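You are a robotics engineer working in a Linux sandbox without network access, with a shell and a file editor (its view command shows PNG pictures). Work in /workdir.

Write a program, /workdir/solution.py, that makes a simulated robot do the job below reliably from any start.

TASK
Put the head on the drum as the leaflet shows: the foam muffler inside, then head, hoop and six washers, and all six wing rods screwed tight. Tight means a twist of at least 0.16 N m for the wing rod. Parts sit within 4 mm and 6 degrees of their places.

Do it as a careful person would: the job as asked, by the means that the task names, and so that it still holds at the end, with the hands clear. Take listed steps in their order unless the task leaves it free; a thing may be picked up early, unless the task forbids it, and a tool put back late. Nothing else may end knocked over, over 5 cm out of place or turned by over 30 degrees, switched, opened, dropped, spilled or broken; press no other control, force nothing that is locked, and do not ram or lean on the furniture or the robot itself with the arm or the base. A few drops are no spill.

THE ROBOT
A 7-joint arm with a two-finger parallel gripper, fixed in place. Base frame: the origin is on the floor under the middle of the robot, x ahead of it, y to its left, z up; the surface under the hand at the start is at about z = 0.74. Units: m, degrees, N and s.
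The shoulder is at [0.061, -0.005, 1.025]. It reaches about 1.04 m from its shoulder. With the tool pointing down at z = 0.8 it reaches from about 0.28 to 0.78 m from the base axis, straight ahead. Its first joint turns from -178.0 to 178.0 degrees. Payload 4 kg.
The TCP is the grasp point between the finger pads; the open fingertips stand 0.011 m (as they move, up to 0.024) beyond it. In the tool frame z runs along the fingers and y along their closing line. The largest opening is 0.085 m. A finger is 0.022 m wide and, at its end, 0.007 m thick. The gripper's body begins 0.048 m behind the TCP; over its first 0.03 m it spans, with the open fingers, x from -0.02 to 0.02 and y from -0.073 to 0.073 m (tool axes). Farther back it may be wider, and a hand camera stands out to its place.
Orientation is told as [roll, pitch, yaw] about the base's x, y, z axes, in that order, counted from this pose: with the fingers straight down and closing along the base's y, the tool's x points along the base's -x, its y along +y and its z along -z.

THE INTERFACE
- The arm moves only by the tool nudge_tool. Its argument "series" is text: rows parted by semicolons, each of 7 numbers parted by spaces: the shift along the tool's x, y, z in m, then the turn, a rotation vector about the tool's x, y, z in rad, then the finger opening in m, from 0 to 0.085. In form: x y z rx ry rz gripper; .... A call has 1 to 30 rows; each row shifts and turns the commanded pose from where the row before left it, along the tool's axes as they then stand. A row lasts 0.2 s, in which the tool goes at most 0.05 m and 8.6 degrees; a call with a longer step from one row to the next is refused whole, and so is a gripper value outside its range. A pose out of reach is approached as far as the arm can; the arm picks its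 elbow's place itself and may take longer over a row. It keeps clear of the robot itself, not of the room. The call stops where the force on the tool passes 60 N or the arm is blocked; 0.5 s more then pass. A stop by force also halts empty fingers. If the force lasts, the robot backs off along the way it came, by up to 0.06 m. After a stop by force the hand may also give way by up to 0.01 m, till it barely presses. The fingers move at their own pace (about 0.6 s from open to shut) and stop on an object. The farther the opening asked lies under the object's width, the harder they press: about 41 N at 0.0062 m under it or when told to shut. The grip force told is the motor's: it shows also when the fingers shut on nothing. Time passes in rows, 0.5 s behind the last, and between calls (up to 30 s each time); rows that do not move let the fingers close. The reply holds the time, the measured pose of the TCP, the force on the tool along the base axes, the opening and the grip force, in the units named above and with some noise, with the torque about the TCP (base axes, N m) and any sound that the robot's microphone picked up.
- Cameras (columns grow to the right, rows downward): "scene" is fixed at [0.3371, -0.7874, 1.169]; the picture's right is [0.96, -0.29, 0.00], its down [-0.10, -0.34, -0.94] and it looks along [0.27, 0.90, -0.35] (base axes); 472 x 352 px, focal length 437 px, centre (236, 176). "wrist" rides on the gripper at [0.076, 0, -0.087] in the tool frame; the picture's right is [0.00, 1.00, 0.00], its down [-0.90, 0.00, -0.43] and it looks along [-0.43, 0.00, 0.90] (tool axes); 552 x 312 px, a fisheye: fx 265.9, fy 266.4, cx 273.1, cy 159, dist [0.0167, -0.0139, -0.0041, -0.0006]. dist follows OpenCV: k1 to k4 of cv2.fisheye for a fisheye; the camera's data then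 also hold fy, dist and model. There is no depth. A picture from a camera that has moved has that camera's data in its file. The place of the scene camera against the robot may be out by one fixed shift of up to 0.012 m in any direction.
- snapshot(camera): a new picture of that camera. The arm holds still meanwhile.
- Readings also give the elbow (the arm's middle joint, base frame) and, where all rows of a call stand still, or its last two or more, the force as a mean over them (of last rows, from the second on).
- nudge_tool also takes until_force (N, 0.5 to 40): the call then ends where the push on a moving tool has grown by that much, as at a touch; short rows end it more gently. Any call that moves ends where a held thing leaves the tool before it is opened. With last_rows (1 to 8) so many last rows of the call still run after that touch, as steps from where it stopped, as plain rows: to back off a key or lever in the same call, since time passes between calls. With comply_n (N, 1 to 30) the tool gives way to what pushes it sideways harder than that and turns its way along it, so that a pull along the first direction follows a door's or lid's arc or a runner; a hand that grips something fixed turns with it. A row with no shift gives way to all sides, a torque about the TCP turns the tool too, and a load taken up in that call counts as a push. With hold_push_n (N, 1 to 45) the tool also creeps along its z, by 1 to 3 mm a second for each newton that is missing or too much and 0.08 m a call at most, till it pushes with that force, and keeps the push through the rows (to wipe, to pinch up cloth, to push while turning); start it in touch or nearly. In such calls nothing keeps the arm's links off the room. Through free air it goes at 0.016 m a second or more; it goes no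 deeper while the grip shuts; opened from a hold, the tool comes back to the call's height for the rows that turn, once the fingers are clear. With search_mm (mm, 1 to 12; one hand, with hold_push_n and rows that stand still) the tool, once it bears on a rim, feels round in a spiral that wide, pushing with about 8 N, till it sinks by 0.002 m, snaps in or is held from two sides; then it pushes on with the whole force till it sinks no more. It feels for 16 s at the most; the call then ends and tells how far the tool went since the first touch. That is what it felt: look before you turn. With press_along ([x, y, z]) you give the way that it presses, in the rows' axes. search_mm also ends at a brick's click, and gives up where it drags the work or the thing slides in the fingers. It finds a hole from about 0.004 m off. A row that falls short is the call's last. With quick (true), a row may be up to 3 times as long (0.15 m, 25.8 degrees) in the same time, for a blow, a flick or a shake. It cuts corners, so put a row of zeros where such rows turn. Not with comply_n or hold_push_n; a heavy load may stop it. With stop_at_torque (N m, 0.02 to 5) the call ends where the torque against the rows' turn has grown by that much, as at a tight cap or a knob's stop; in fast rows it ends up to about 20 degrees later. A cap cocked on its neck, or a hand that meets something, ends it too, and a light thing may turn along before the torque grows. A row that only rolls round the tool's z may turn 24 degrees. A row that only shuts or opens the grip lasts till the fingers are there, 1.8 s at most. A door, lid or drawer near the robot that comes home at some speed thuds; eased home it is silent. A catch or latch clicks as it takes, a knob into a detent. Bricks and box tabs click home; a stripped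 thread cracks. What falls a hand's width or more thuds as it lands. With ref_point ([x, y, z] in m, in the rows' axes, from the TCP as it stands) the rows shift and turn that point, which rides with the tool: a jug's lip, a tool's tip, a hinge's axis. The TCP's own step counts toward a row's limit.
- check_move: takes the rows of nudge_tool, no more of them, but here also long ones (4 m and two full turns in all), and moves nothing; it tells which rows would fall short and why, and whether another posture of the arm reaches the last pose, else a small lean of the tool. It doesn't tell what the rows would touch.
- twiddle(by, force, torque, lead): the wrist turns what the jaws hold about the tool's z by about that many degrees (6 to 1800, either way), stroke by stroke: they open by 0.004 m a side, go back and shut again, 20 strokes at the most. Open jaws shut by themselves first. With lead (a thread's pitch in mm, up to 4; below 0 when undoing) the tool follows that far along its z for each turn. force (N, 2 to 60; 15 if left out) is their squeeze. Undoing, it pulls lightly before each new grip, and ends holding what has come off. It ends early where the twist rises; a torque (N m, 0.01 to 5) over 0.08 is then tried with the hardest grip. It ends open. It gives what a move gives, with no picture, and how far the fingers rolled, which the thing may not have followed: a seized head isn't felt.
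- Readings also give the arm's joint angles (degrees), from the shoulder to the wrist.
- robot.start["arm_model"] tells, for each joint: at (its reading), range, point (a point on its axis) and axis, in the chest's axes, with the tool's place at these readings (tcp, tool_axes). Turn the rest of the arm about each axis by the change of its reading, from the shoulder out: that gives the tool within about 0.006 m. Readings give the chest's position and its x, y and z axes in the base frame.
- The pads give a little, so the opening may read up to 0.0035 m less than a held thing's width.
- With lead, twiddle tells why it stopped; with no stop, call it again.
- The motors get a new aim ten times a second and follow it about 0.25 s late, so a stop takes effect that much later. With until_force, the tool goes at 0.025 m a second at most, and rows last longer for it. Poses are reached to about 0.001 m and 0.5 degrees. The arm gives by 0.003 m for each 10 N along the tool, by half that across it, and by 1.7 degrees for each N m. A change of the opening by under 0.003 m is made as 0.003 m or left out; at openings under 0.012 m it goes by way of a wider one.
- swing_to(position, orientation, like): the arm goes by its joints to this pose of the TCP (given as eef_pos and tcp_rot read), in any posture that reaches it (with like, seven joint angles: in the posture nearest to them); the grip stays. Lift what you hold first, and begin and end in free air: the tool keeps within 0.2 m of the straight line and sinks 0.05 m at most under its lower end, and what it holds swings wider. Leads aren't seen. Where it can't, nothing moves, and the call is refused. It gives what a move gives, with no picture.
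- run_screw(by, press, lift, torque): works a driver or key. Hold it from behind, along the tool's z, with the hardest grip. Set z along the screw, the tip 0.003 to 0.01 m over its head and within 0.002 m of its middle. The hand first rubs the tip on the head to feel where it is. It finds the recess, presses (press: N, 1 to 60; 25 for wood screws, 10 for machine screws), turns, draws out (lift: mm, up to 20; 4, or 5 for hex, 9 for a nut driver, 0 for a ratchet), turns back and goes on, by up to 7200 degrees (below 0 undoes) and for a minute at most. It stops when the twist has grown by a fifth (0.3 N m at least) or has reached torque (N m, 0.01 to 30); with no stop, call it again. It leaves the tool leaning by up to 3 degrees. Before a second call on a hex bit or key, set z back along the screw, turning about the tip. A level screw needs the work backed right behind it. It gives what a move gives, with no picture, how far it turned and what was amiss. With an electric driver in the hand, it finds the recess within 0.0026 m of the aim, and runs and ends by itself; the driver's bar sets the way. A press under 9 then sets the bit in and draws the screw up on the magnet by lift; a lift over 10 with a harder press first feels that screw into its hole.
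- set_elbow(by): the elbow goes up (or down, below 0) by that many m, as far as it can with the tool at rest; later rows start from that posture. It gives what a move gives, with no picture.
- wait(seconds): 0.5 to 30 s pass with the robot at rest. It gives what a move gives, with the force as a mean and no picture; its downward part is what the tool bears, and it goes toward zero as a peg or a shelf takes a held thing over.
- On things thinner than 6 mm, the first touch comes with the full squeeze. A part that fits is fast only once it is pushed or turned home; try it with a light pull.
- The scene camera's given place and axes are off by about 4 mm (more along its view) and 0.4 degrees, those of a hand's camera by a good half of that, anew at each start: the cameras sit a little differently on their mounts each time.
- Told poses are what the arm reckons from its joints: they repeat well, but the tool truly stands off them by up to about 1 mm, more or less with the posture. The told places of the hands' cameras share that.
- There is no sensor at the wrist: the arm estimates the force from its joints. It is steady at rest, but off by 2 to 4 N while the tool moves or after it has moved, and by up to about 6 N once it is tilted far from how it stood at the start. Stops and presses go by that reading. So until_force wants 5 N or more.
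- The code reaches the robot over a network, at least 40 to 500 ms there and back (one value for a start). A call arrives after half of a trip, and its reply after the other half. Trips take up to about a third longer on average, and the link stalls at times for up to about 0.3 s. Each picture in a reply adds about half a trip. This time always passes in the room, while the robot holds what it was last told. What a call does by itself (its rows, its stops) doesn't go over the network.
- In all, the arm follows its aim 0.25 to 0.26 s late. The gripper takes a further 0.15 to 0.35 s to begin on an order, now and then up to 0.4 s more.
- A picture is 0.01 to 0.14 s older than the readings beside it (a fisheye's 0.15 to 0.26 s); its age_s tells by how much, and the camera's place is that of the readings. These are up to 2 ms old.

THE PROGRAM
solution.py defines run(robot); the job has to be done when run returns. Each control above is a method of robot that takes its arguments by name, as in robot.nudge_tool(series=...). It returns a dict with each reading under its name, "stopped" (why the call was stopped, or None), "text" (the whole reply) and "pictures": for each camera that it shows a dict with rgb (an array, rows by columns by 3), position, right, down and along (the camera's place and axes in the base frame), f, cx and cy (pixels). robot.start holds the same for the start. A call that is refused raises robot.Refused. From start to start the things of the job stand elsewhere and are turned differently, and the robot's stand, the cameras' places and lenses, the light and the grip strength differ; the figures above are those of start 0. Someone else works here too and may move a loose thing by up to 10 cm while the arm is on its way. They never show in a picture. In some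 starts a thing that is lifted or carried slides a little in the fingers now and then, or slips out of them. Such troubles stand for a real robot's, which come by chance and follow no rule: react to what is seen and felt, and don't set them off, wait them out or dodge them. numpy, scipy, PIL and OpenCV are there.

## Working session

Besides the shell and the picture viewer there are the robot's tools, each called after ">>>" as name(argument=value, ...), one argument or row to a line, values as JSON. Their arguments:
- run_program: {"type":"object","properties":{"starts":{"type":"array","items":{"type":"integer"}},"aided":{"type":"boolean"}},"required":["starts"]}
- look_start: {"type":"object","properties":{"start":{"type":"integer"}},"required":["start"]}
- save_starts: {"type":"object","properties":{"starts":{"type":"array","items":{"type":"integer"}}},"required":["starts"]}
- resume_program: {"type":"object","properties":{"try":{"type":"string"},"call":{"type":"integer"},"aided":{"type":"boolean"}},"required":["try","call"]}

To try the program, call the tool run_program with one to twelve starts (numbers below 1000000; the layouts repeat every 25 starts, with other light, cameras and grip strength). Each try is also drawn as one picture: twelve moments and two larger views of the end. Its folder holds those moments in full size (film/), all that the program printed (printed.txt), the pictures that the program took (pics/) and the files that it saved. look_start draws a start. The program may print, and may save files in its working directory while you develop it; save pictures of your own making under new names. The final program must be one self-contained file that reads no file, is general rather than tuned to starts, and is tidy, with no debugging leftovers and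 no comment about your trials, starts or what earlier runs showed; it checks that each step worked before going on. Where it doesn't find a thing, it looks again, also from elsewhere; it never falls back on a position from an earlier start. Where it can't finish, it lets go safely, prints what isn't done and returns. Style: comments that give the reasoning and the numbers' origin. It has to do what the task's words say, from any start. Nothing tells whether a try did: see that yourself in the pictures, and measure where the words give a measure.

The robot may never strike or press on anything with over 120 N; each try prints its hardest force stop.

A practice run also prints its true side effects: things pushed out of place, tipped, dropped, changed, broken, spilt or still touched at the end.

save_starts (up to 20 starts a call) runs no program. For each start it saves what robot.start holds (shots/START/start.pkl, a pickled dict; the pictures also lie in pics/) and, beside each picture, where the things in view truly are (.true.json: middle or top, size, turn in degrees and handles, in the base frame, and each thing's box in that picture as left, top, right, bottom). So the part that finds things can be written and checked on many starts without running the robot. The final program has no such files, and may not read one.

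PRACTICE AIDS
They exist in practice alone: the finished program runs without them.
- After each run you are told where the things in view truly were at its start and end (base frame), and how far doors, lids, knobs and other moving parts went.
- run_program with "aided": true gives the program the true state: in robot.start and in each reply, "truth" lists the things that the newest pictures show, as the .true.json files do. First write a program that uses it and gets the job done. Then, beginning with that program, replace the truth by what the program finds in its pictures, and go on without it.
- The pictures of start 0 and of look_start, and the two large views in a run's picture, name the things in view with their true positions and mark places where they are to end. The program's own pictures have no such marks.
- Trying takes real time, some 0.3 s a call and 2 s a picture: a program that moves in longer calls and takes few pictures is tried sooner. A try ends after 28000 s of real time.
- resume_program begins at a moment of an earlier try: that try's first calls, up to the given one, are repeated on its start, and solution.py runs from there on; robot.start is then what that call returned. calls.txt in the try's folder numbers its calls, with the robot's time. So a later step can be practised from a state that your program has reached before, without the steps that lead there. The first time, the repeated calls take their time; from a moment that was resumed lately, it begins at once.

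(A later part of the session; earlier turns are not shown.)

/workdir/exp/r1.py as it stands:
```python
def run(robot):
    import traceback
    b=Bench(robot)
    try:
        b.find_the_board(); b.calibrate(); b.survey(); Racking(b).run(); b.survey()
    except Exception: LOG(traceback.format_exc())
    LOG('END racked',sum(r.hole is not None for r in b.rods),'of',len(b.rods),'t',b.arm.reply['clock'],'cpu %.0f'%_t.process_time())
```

```bash
cd /workdir; ls; wc -l src/*.py exp/hooks.py exp/r1.py tools/*; cat src/a_core.py src/b_solid.py
```

```text
__pycache__
exp
pics
runs
shots
solution.py
src
start0
tools
view
  152 src/a_core.py
  101 src/b_solid.py
  150 src/c_arm.py
  157 src/d_view.py
   60 src/e_board.py
  144 src/f_fit.py
  112 src/g_rods.py
  138 src/h_things.py
  125 src/i_plan.py
  150 src/j_bench.py
  164 src/k_rack.py
   33 exp/hooks.py
    7 exp/r1.py
   42 tools/lib.py
    2 tools/mk.sh
   12 tools/mont.py
    2 tools/p.sh
   17 tools/rods.py
    8 tools/show.py
   12 tools/truths.py
 1588 total
from functools import cached_property, lru_cache
from itertools import islice

import cv2
import numpy as np
from scipy import ndimage
from scipy.optimize import least_squares, minimize
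from scipy.spatial import cKDTree
from scipy.spatial.transform import Rotation

UP = np.array([0.0, 0.0, 1.0])
DOWN = np.diag([-1.0, 1.0, -1.0])      # tool axes at roll = pitch = yaw = 0
TABLE = 0.74
PIXEL_CENTRE = 0.0
CAMERA = np.array([0.076, 0.0, -0.087])     # the hand's camera in the tool frame


class Failed(Exception):
    """A step could not be done."""


def unit(v):
    v = np.asarray(v, float)
    return v / np.linalg.norm(v)


def turn(axis, degrees):
    return Rotation.from_rotvec(unit(axis) * np.radians(degrees)).as_matrix()


def heading(degrees):
    return np.array([np.cos(np.radians(degrees)), np.sin(np.radians(degrees)), 0.0])


def bearing(v):
    return float(np.degrees(np.arctan2(v[1], v[0])))


def wrap(degrees, period=360.0):
    return (degrees + period / 2) % period - period / 2


def angle(u, v):
    return float(np.degrees(np.arccos(np.clip(unit(u) @ unit(v), -1, 1))))


def turn_between(A, B):
    return float(np.degrees(np.arccos(np.clip((np.trace(A.T @ B) - 1) / 2, -1, 1))))


def at(p, z):
    return np.array([p[0], p[1], z])


def tool(yaw, lean=0.0, roll=0.0):
    """Tool axes: the fingers lean from straight down toward the heading yaw, and the
    camera (at roll 0) is behind them, looking that way too."""
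    return turn(UP, yaw) @ turn([0, 1, 0], -lean) @ DOWN @ turn(UP, roll)


def frame(z, y):
    """Axes with the given z, and a y as near as can be to the given one."""
    z = unit(z)
    x = unit(np.cross(y, z))
    return np.column_stack([x, np.cross(z, x), z])


def tip_reach(opening):
    """How far the fingertips stand beyond the TCP. They swing on parallel links, 57.5 mm long,
    which gives the stated 11 mm when open and 24 mm when shut."""
    return np.sqrt(0.0575 ** 2 - (opening / 2 - 0.0055) ** 2) - 0.033


class Kinematics:
    """The arm's own model, used to choose postures that keep clear of the joint limits."""

    def __init__(self, start):
        model = start["arm_model"]
        chest = np.array(start["chest position"])
        self.zero = np.array(model["at"], float)
        self.limit = np.array(model["range"], float)
        self.points = np.array(model["point"]) + chest
        self.axes = np.array([unit(a) for a in model["axis"]])
        self.cross = np.array([np.cross(np.eye(3), a) for a in self.axes])
        self.tcp = np.array(model["tcp"]) + chest
        self.tool_axes = Rotation.from_matrix(np.array(model["tool_axes"]).T).as_matrix()

    def forward(self, q):
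        """TCP, tool axes, and the place and axis of every joint."""
        R, t = np.eye(3), np.zeros(3)
        points, axes = np.empty((7, 3)), np.empty((7, 3))
        for i, a in enumerate(np.radians(q - self.zero)):
            points[i], axes[i] = R @ self.points[i] + t, R @ self.axes[i]
            K = self.cross[i]
            R = R @ (np.eye(3) + np.sin(a) * K + (1 - np.cos(a)) * K @ K)
            t = points[i] - R @ self.points[i]
        return R @ self.tcp + t, R @ self.tool_axes, points, axes

    def solve(self, p, R, q, steps=40):
        """Damped least squares from q, with the elbow's swivel (joint 3) nearly held."""
        q = np.array(q, float)
        weight = np.array([1, 1, 0.05, 1, 1, 1, 1])
        for _ in range(steps):
            here, axes_now, points, axes = self.forward(q)
            error = np.r_[p - here, 0.3 * Rotation.from_matrix(R @ axes_now.T).as_rotvec()]
            size = np.linalg.norm(error)
            if size < 3e-4:
                return q
            J = np.vstack([np.cross(axes, here - points).T, 0.3 * axes.T]) * weight
            step = weight * (J.T @ np.linalg.solve(J @ J.T + 2e-4 * np.eye(6), error))
            q += np.degrees(step * min(1.0, 0.5 / np.abs(step).max()))
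        return None

    def margin(self, q):
        """Degrees left to the nearest joint limit; a nearly straight elbow counts as one."""
        return min(np.min(q - self.limit[:, 0]), np.min(self.limit[:, 1] - q), q[3] - 12)

    def postures(self, p, R):
        """Elbow-up postures that reach the pose, with either bend of the wrist."""
        wrist = p - 0.31 * R[:, 2]
        found = []
        for swivel in (0, 25, -25, 55, -55):
            seed = [bearing(wrist - self.points[0]) + 0.5 * swivel, 40, swivel, 80, 0, 0, 0]
            q = self.aim_wrist(wrist, R, np.array(seed, float))
            q = None if q is None else self.solve(p, R, q)
            if q is None:
                continue
            for flip in (0, 1):
                other = wrap(q + flip * np.array([0, 0, 0, 0, 180, -2 * q[5], 180]))
                other = self.solve(p, R, other)
                if other is not None and self.margin(wrap(other)) > 0:
                    found.append(wrap(other))
        return found

    def aim_wrist(self, wrist, R, q):
        """A first guess: joints 1, 2 and 4 bring the wrist there, 5 to 7 give the orientation."""
        for _ in range(15):
            _, _, points, axes = self.forward(q)
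            error = wrist - points[5]
            if np.linalg.norm(error) < 0.004:
                break
            J = np.cross(axes[[0, 1, 3]], points[5] - points[[0, 1, 3]]).T
            step = J.T @ np.linalg.solve(J @ J.T + 1e-3 * np.eye(3), error)
            q[[0, 1, 3]] += np.degrees(step * min(1.0, 0.4 / np.abs(step).max()))
        else:
            if np.linalg.norm(error) > 0.02:
                return None
        _, straight, _, axes = self.forward(q)
        basis = frame(axes[4], axes[5])
        a, b, c = Rotation.from_matrix(basis.T @ R @ straight.T @ basis).as_euler("ZYZ", degrees=True)
        q[4:] = a, b, c * np.sign(axes[4] @ axes[6])
        return q


# ---------------------------------------------------------------------------- solids

class Box:
    def __init__(self, centre, axes, half):
        self.centre, self.axes, self.half = np.array(centre), axes, np.array(half)
        self.reach = np.linalg.norm(half)

    def distance(self, points):
        d = np.abs((points - self.centre) @ self.axes) - self.half
        return np.linalg.norm(np.maximum(d, 0), axis=-1) + np.minimum(d.max(-1), 0)

    def entry(self, eye, rays):
        """How far along each ray from the eye the box begins; 9 where the ray misses it."""
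        start, way = (eye - self.centre) @ self.axes, rays @ self.axes + 1e-12
        a, b = (-self.half - start) / way, (self.half - start) / way
        enter = np.minimum(a, b).max(-1)
        return np.where((enter < np.maximum(a, b).min(-1)) & (enter > 0), enter, 9.0)


class Cylinder:
    """From one end's middle to the other's; with a bore it is a tube."""

    def __init__(self, a, b, radius, bore=None):
        self.centre, self.axis = (a + b) / 2, unit(b - a)
        self.half, self.radius, self.bore = np.linalg.norm(b - a) / 2, radius, bore
        self.reach = np.hypot(self.half, radius)

    def distance(self, points):
        v = points - self.centre
        h = v @ self.axis
        r = np.sqrt(np.maximum((v * v).sum(-1) - h * h, 0))
        across = r - self.radius if self.bore is None else np.maximum(r - self.radius, self.bore - r)
        along = np.abs(h) - self.half
        return np.hypot(np.maximum(across, 0), np.maximum(along, 0)) + np.minimum(np.maximum(across, along), 0)

    def entry(self, eye, rays):
        """How far along each ray from the eye the cylinder begins; 9 where the ray misses it."""
        axes = frame(self.axis, [0.6, 0.7, 0.1])
        start, way = (eye - self.centre) @ axes, rays @ axes + 1e-12
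        flat = (way[..., :2] ** 2).sum(-1)
        nearest = -(way[..., :2] @ start[:2]) / flat
        chord = nearest ** 2 - (start[:2] @ start[:2] - self.radius ** 2) / flat
        a, b = (-self.half - start[2]) / way[..., 2], (self.half - start[2]) / way[..., 2]
        enter = np.maximum(nearest - np.sqrt(np.abs(chord)), np.minimum(a, b))
        leave = np.minimum(nearest + np.sqrt(np.abs(chord)), np.maximum(a, b))
        return np.where((chord > 0) & (enter < leave) & (enter > 0), enter, 9.0)


class Heap:
    """A shapeless thing, as a cloud of balls."""

    def __init__(self, points, radius):
        self.tree, self.radius, self.centre = cKDTree(points), radius, points.mean(0)
        self.reach = np.linalg.norm(points - self.centre, axis=1).max() + radius

    def distance(self, points):
        return np.minimum(self.tree.query(points, distance_upper_bound=0.08)[0], 0.08) - self.radius


def post(p, low, high, radius, bore=None):
    return Cylinder(at(p, low), at(p, high), radius, bore)


@lru_cache(None)
def hand_shape(opening):
    """The hand as balls (x, y, z, radius) in the tool frame. The fingertips are bare points of
    their surface; the rest, measured off pictures of the hand, is a little too big."""
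    tip, h = tip_reach(opening), opening / 2
    balls = []
    for back, thick in ((0, .007), (.004, .007), (.008, .007), (.013, .008), (.019, .009), (.026, .012),
                        (.0375, .020)):
        balls += [(x, side * y, tip - back, 0) for x in np.linspace(-.011, .011, 6)
                  for y in (h, h + thick) for side in (-1, 1)]
    for back, wide in ((.047, .031), (.059, .041), (.072, .052), (.087, .063), (.104, .063)):
        outer = min(h + wide, .075)
        balls += [(x, y, tip - back, .009) for x in (-.012, .012)
                  for y in np.linspace(.009 - outer, outer - .009, 7) if back > .06 or abs(y) > h + .008]
    balls += [(0, 0, z, .05) for z in np.arange(-.115, -.33, -.03)]
    balls += [(.078, y, -.095, .022) for y in (-.008, .008)] + [(.055, 0, -.115, .022)]
    balls += [(.055, y, -.175, .032) for y in (-.02, .02)]
    return np.array(balls)


TIP_CORNERS = [0, 1, 2, 3, 20, 21, 22, 23]      # among the hand's balls


def gaps(points, radii, solids):
    """The least gap between a group of balls (the last axis but one) and the table or the solids."""
    gap = (points[..., 2] - radii).min(-1) - TABLE
    low, high = points.reshape(-1, 3).min(0), points.reshape(-1, 3).max(0)
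    for solid in solids:
        if np.linalg.norm(solid.centre - np.clip(solid.centre, low, high)) < solid.reach + 0.08:
            gap = np.minimum(gap, (solid.distance(points) - radii).min(-1))
    return gap


def clearance(p, R, balls, solids):
    """The gap that balls riding with a tool at this pose, or at each of many poses, keep to the solids."""
    return gaps(p[..., None, :] + balls[:, :3] @ np.swapaxes(R, -1, -2), balls[:, 3], solids)
```

```bash
cd /workdir; cat src/c_arm.py src/d_view.py src/e_board.py
```

```text
# ---------------------------------------------------------------------------- the arm

class Arm:
    """Moves the tool to poses given in the base frame."""

    def __init__(self, robot):
        self.robot = robot
        self.kin = Kinematics(robot.start)
        self.read(robot.start)
        self.grip = min(self.opening, 0.085)
        self.load = np.zeros((0, 4))        # what the hand holds, as balls in the tool frame
        self.rebase()

    def read(self, reply):
        self.reply = reply
        self.p = np.array(reply["eef_pos"], float)
        self.R = Rotation.from_euler("xyz", reply["tcp_rot"], degrees=True).as_matrix() @ DOWN
        self.q = np.array(reply["joint angles"], float)
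        self.force = np.array(reply["wrist_force"], float)
        self.opening = reply["opening"]
        self.stopped = reply["stopped"]
        return reply

    def rebase(self):
        """Rows count from the commanded pose, which is not told: take the measured one for it."""
        self.aim_p, self.aim_R, self.samples = self.p, self.R, 1

    def refine(self):
        """In free air the arm comes to rest within about 0.7 mm of its commanded pose, now on this
        side and now on that, so a running mean of the readings finds that pose."""
        self.samples = min(self.samples + 1, 4)
        spin = Rotation.from_matrix(self.aim_R.T @ self.R).as_rotvec()
        self.aim_p = self.aim_p + (self.p - self.aim_p) / self.samples
        self.aim_R = self.aim_R @ Rotation.from_rotvec(spin / self.samples).as_matrix()

    def send(self, rows, **options):
        for i in range(0, len(rows), 30):
            series = "; ".join(" ".join("%.6f" % x for x in row) for row in rows[i:i + 30])
            self.read(self.robot.nudge_tool(series=series, **options))
            if self.stopped:
                break

    def rows(self, poses, step=0.045, twist=8.0):
        """Straight legs through the poses, cut into rows of at most this step (m) and twist (degrees)."""
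        rows, p0, R0 = [], self.aim_p, self.aim_R
        for p, R in poses:
            shift, spin = p - p0, Rotation.from_matrix(R0.T @ R).as_rotvec()
            n = int(np.ceil(max(np.linalg.norm(shift) / step, np.degrees(np.linalg.norm(spin)) / twist, 1)))
            for i in range(n):
                axes = R0 @ Rotation.from_rotvec(spin * i / n).as_matrix()
                rows.append([*(axes.T @ shift / n), *(spin / n), self.grip])
            p0, R0 = p, R
        return rows

    def follow(self, poses, step=0.045, twist=8.0, **options):
        """Goes through the poses; True if nothing stopped it."""
        self.send(self.rows(poses, step, twist), **options)
        self.aim_p, self.aim_R = poses[-1]
        if self.stopped or "hold_push_n" in options:
            self.rebase()
        return not self.stopped

    def move(self, p, R=None, **options):
        return self.follow([(np.array(p, float), self.aim_R if R is None else R)], **options)

    def shift(self, by, **options):
        return self.move(self.aim_p + by, **options)

    def rest(self, seconds=0.5):
        self.read(self.robot.wait(seconds=seconds))

    def set_grip(self, opening):
        self.grip = float(np.clip(opening, 0, 0.085))
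        self.send([[0, 0, 0, 0, 0, 0, self.grip]])
        return self.opening

    def arrived(self):
        return np.linalg.norm(self.p - self.aim_p) < 0.004 and turn_between(self.R, self.aim_R) < 2.5

    def swing(self, p, R, q):
        rpy = Rotation.from_matrix(R @ DOWN.T).as_euler("xyz", degrees=True)
        self.read(self.robot.swing_to(position=[float(x) for x in p], orientation=[float(x) for x in rpy],
                                      like=[float(x) for x in q]))
        self.aim_p, self.aim_R, self.samples = np.array(p, float), R, 4

    def strain(self, q):
        """How much a posture is to be avoided: far from here, near a limit, or with the elbow swung out."""
        return (0.2 * np.abs(q - self.q).max() + 3 * max(25 - self.kin.margin(q), 0) + 0.8 * abs(q[2])
                + 0.6 * max(abs(q[4]) - 90, 0) + 2 * max(20 - abs(q[5]), 0))

    def posture(self, p, R):
        """The best posture for a pose, or None if it is out of comfortable reach."""
        options = [q for q in self.kin.postures(p, R) if self.kin.margin(q) > 6]
        return min(options, key=self.strain, default=None)

    def raised(self, p, R, q, height):
        """The pose lifted to that height, and drawn in toward the shoulder if reach calls for it."""
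        inward = unit(at(self.kin.points[1] - p, 0))
        for draw in np.arange(0, 0.2, 0.02):
            there = at(p, max(height, p[2])) + inward * draw
            posture = self.kin.solve(there, R, q)
            if posture is not None and self.kin.margin(posture) > min(3, self.kin.margin(q) - 1):
                return there, posture
        return p, q

    def sweep(self, first, last):
        """The poses that the tool takes when all joints go evenly from one posture to another."""
        poses = [self.kin.forward(first + (last - first) * t)[:2] for t in np.linspace(0, 1, 61)]
        pace = np.cumsum([0] + [max(np.linalg.norm(p - o) / 0.042, turn_between(R, O) / 7.6)
                                for (o, O), (p, R) in zip(poses, poses[1:])])
        marks = np.interp(np.linspace(0, pace[-1], int(pace[-1]) + 2), pace, np.linspace(0, 1, 61))
        return [self.kin.forward(first + (last - first) * t)[:2] for t in marks]

    def travel(self, p, R, solids):
        """Up, across at the lowest height that is clear of the solids, and down to the pose."""
        p = np.array(p, float)
        goal = self.posture(p, R)
        if goal is None:
            raise Failed("a place is out of reach")
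        balls = np.vstack([hand_shape(round(max(self.grip, self.opening), 3)), self.load])
        lowest = max(p[2], self.aim_p[2])
        for height in [lowest] + [h for h in (0.87, 0.90, 0.93, 0.97, 1.01) if h > lowest + 0.01]:
            (up, first), (over, last) = self.raised(self.aim_p, self.aim_R, self.q, height), \
                self.raised(p, R, goal, height)
            across = self.sweep(first, last)
            if all(clearance(*pose, balls, solids) > 0.015 for pose in across[::2]):
                break
        # Rows leave the elbow to the arm, so a big change of posture needs the slower swing.
        if abs(last[2] - first[2]) < 40 and abs(last[4] - first[4]) < 150:
            self.follow([(up, self.aim_R)] + across[1:-1] + [(over, R)])
            self.report_trouble()
        if not self.arrived() or np.linalg.norm(self.p - over) > 0.004 or self.kin.solve(p, R, self.q) is None \
                or self.kin.margin(self.kin.solve(p, R, self.q)) < 3:
            self.rebase()
            self.move(self.raised(self.p, self.R, self.q, 1.0)[0])
            high, last = self.raised(p, R, goal, 1.0)
            self.swing(high, R, last)
            self.move(over)
            LOG("SWING plan %s got %s" % (last.round(), self.q.round()))
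        self.refine()
        if np.linalg.norm(p - over) > 1e-4:
            self.move(p, R)
            self.report_trouble()
            self.refine()

    def report_trouble(self):
        if self.stopped:
            raise Failed("the move was stopped: " + self.stopped)


# ---------------------------------------------------------------------------- pictures

class View:
    """A picture of the hand's fisheye camera. `mount` is what is known of the camera's seat error,
    a shift (m) and a turn (rad) in its own axes; `gain` takes out the colour cast; `hand` is the
    tool's pose and opening; `screens` are solids that hide what is behind them."""

    def __init__(self, picture, mount, gain, hand, screens=()):
        self.rgb = np.asarray(picture["rgb"], np.float32) * np.float32(gain)
        self.height, self.width = self.rgb.shape[:2]
        told = np.column_stack([picture["right"], picture["down"], picture["along"]])
        self.told_axes = Rotation.from_matrix(told).as_matrix()
        self.told_origin = np.array(picture["position"], float)
        self.focal = np.array([picture["f"], picture.get("fy", picture["f"])])
        self.centre = np.array([picture["cx"], picture["cy"]]) - PIXEL_CENTRE
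        self.k = np.array(picture["dist"], float)
        self.seat(mount)
        self.screens = screens
        self.free = self.clear_of_hand(*hand)
        self.smooth = cv2.GaussianBlur(self.rgb, (0, 0), 0.7)
        # Logarithms make colours and contrasts the same in light and shade; the 8 tames the noise in the dark.
        self.log = np.log(self.smooth + 8)
        self.warm = self.log[..., 0] - self.log[..., 1]
        self.blue = self.log[..., 2] - self.log[..., 1]

    def clear_of_hand(self, p, R, opening):
        """The pixels that show neither the fingers nor the lens's black corners."""
        rows, columns = np.mgrid[:self.height, :self.width]
        off_axis = np.hypot(columns - self.centre[0], rows - self.centre[1]) / self.focal[0]
        free = (off_axis < 1.08).astype(np.uint8)
        balls = hand_shape(round(opening, 3))
        for side in (-1, 1):
            finger = balls[(side * balls[:, 1] > opening / 2 - 1e-3) & (balls[:, 2] > -0.06)]
            for part in (finger[finger[:, 3] == 0], finger[finger[:, 2] < tip_reach(opening) - 0.037]):
                outline = cv2.convexHull(self.project(p + part[:, :3] @ R.T).astype(np.int32))
                cv2.fillConvexPoly(free, outline, 0)
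        return cv2.erode(free, np.ones((13, 13)), borderValue=0).astype(np.float32)

    def seat(self, mount):
        self.origin = self.told_origin + self.told_axes @ mount[:3]
        self.axes = self.told_axes @ Rotation.from_rotvec(mount[3:6]).as_matrix()

    def bend(self, theta):
        t = theta * theta
        return theta * (1 + t * (self.k[0] + t * (self.k[1] + t * (self.k[2] + t * self.k[3]))))

    def project(self, points):
        c = (np.asarray(points) - self.origin) @ self.axes
        r = np.maximum(np.hypot(c[..., 0], c[..., 1]), 1e-9)
        theta = np.arctan2(r, c[..., 2])
        radius = self.bend(np.minimum(theta, 1.3)) + 5 * np.maximum(theta - 1.3, 0)
        return self.centre + self.focal * c[..., :2] * (radius / r)[..., None]

    def rays(self, pixels):
        m = (np.asarray(pixels, float) - self.centre) / self.focal
        radius = np.maximum(np.hypot(m[..., 0], m[..., 1]), 1e-9)
        theta = radius.copy()
        for _ in range(6):
            theta = np.minimum(theta + radius - self.bend(theta), 1.4)
        c = np.concatenate([m * (np.sin(theta) / radius)[..., None], np.cos(theta)[..., None]], -1)
        return c @ self.axes.T

    def on_level(self, pixels, z):
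        d = self.rays(pixels)
        return self.origin + d * ((z - self.origin[2]) / np.minimum(d[..., 2], -1e-3))[..., None]

    def sample(self, image, pixels):
        """The image's values at these pixels, interpolated; zero outside."""
        flat = np.asarray(pixels, np.float32).reshape(-1, 2)
        padded = np.zeros((len(flat) // 1000 + 1, 1000, 2), np.float32)     # OpenCV wants a picture's shape
        padded.reshape(-1, 2)[:len(flat)] = flat
        values = cv2.remap(np.asarray(image, np.float32), padded, None, cv2.INTER_LINEAR)
        return values.reshape(-1, *image.shape[2:])[:len(flat)].reshape(np.shape(pixels)[:-1] + image.shape[2:])

    @cached_property
    def depth(self):
        """How far off each pixel's sight line meets a screen, as far as 1 m; 0 where the hand is."""
        rows, columns = np.mgrid[:self.height:2, :self.width:2] + 0.5
        rays = self.rays(np.dstack([columns, rows]))
        depth = np.min([np.ones(rows.shape)] + [solid.entry(self.origin, rays) for solid in self.screens], 0)
        return np.float32(depth).repeat(2, 0).repeat(2, 1)[:self.height, :self.width] * self.free

    def shows(self, points, pixels):
        """Which of the points are in the picture, and hidden neither by the hand nor by a screen."""
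        return np.linalg.norm(points - self.origin, axis=-1) < self.sample(self.depth, pixels) + 0.004

    # Colour classes, as log(red / green) and log(blue / green) after the cast is taken out:
    # table -0.21, -0.24; wood 0.18, -0.35; foam 0.13, -0.65; washers 0.9, -0.2; shirt 0.6, -0.5.
    @cached_property
    def red(self):
        return np.minimum(self.warm + self.blue, 0.45) * (self.blue < 0.2)

    @cached_property
    def dark(self):
        return -self.log[..., 1]

    @cached_property
    def greyness(self):
        """Zero for the table, for wood and for their blends; 0.3 for black, white and steel."""
        return self.blue + 0.316 + 0.244 * self.warm

    @cached_property
    def steel(self):
        return np.clip((self.greyness - 0.13) / 0.1, -1, 1)

    @cached_property
    def foam(self):
        yellow = np.minimum((-self.blue - 1.3 * self.warm - 0.25) / 0.15, (self.warm + 0.06) / 0.06)
        return np.clip(yellow, 0, 1)

    @cached_property
    def cloth(self):
        return np.float32(self.warm > 0.42)

    @cached_property
    def rod(self):
        """How much each pixel looks like part of a wing rod (0 to 1): greyer than the ground about it, as
        black as only a wing is, or a thin warm streak, the steel shank, on the green table."""
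        grey = self.greyness
        ground = np.float32((self.green() | self.wood()) & (self.free > 0) & (grey < 0.16))
        usual = cv2.GaussianBlur(grey * ground, (0, 0), 12) / (cv2.GaussianBlur(ground, (0, 0), 12) + 1e-4)
        value = self.smooth.max(2)
        light = np.median(value[ground > 0]) if ground.any() else 100
        dent = cv2.morphologyEx(self.log[..., 1], cv2.MORPH_BLACKHAT, np.ones((29, 29)))
        black = np.minimum((dent - 0.3) / 0.4, (0.45 - value / light) / 0.15)
        behind = cv2.morphologyEx(self.warm, cv2.MORPH_OPEN, np.ones((13, 13)))
        streak = (self.warm - behind - 0.06) / 0.12 * (behind < -0.08)
        rod = np.clip(np.max([(grey - usual - 0.03) / 0.12, black, streak], 0), 0, 1)
        # Anything too wide for a wing is something else: the drum head, a cloth, the floor.
        wide = cv2.morphologyEx(cv2.blur(rod, (5, 5)), cv2.MORPH_OPEN, np.ones((45, 45)))
        return np.clip(rod - cv2.dilate(wide, np.ones((9, 9))), 0, 1) * (self.blue < 0.2) * (self.warm < 0.45)

    def green(self):
        return (self.warm < -0.08) & (self.blue < -0.08)

    def wood(self):
        return (self.warm > 0.05) & (self.warm < 0.36) & (self.blue < -0.18) & (self.blue > -0.52)


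def colour_gain(rgb):
    """Channel gains that give the green table its usual colour."""
    pixels = cv2.blur(np.asarray(rgb, np.float32), (5, 5)).reshape(-1, 3)
    table = pixels[(pixels[:, 1] > 1.1 * pixels[:, [0, 2]].max(1)) & (pixels[:, 1] > 60)]
    if len(table) < 2000:
        return np.ones(3)
    return np.array([0.795, 1.0, 0.77]) / np.median(table / table[:, 1:2], axis=0)


def looking(target, distance, yaw, slant):
    """The tool pose whose camera sees the target from that distance, along a line that slants from
    straight down toward the heading yaw. The camera looks 25.5 degrees in toward the fingers; with
    the target 15 degrees in, it shows well above them."""
    sight = np.sin(np.radians(slant)) * heading(yaw) - np.cos(np.radians(slant)) * UP
    R = tool(yaw, slant - 15)
    return target - distance * sight - R @ CAMERA, R


# ---------------------------------------------------------------------------- the work board

class Board:
    """The work board and its fixtures. Its frame has a pointing away from the robot and b to the
    left; all sizes were measured off calibrated pictures."""
    TOP, HALF = 0.754, np.array([0.165, 0.435])
    RACK_TOP, STRIP_TOP, ROW = 0.792, 0.770, -0.142

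    def __init__(self, x, y, yaw):
        self.origin, self.yaw, self.axes = np.array([x, y, 0.0]), yaw, turn(UP, yaw)
        self.rack_holes = [self.place(self.ROW, 0.17 + 0.047 * k, self.RACK_TOP) for k in range(6)]
        self.washer_seats = [self.place(self.ROW, -0.18 - 0.045 * k, self.STRIP_TOP) for k in range(6)]
        self.rack = self.block(-0.157, -0.127, 0.15, 0.425, self.RACK_TOP)
        self.solids = [self.block(-0.165, 0.165, -0.435, 0.435, self.TOP), self.rack,
                       self.block(-0.157, -0.127, -0.42, -0.165, self.STRIP_TOP),
                       post(self.place(0.022, 0.295), TABLE, 0.798, 0.06)]      # the head's pedestal
        self.leaflet = self.block(0.19, 0.40, -0.21, 0.21, 1.0)

    def place(self, a, b, z=0.0):
        return self.origin + self.axes @ [a, b, z]

    def moved(self, dx, dy, degrees):
        return Board(self.origin[0] + dx, self.origin[1] + dy, self.yaw + degrees)

    def local(self, points):
        return (points - self.origin) @ self.axes

    def grid(self, corner, far_corner, step, heights):
        a, b, z = np.meshgrid(*[np.arange(low, high, step) for low, high in zip(corner, far_corner)], heights)
        return np.column_stack([a.ravel(), b.ravel(), z.ravel()]) @ self.axes.T + self.origin

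    def block(self, a0, a1, b0, b1, top):
        return Box(self.place((a0 + a1) / 2, (b0 + b1) / 2, (TABLE + top) / 2), self.axes,
                   [(a1 - a0) / 2, (b1 - b0) / 2, (top - TABLE) / 2])


def find_board(views):
    """Lays the board's outline over a bird's-eye map of wood against table. Gives the best board and
    the share of its outline that the pictures bear out."""
    cell = 0.006
    x, y = np.meshgrid(np.arange(-0.5, 1.4, cell), np.arange(-1.3, 1.3, cell), indexing="ij")
    votes = np.zeros(x.shape, np.float32)
    for view in views:
        pixels = view.project(np.stack([x, y, np.full(x.shape, Board.TOP)], -1))
        votes += view.sample((1.0 * view.wood() - view.green()) * view.free, pixels)
    votes = np.clip(votes, -1, 1)
    u, v = np.meshgrid(*[np.arange(-85, 86) * cell] * 2, indexing="ij")
    best = (-np.inf, None)
    for yaw in np.arange(-90, 90, 2.0):
        c, s = heading(yaw)[:2]
        outside = np.maximum(np.abs(c * u + s * v) - Board.HALF[0], np.abs(c * v - s * u) - Board.HALF[1])
        stencil = np.float32(-np.clip(outside / cell, -1, 1) * (np.abs(outside) < 0.035))
        score = cv2.filter2D(votes, -1, stencil, borderType=cv2.BORDER_CONSTANT) / np.abs(stencil).sum()
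        i = np.unravel_index(np.argmax(score), score.shape)
        if score[i] > best[0]:
            best = (score[i], (x[i], y[i], yaw))
    share, (x, y, yaw) = best
    return Board(x, y, yaw if heading(yaw)[:2] @ [x, y] > 0 else wrap(yaw + 180)), share
```

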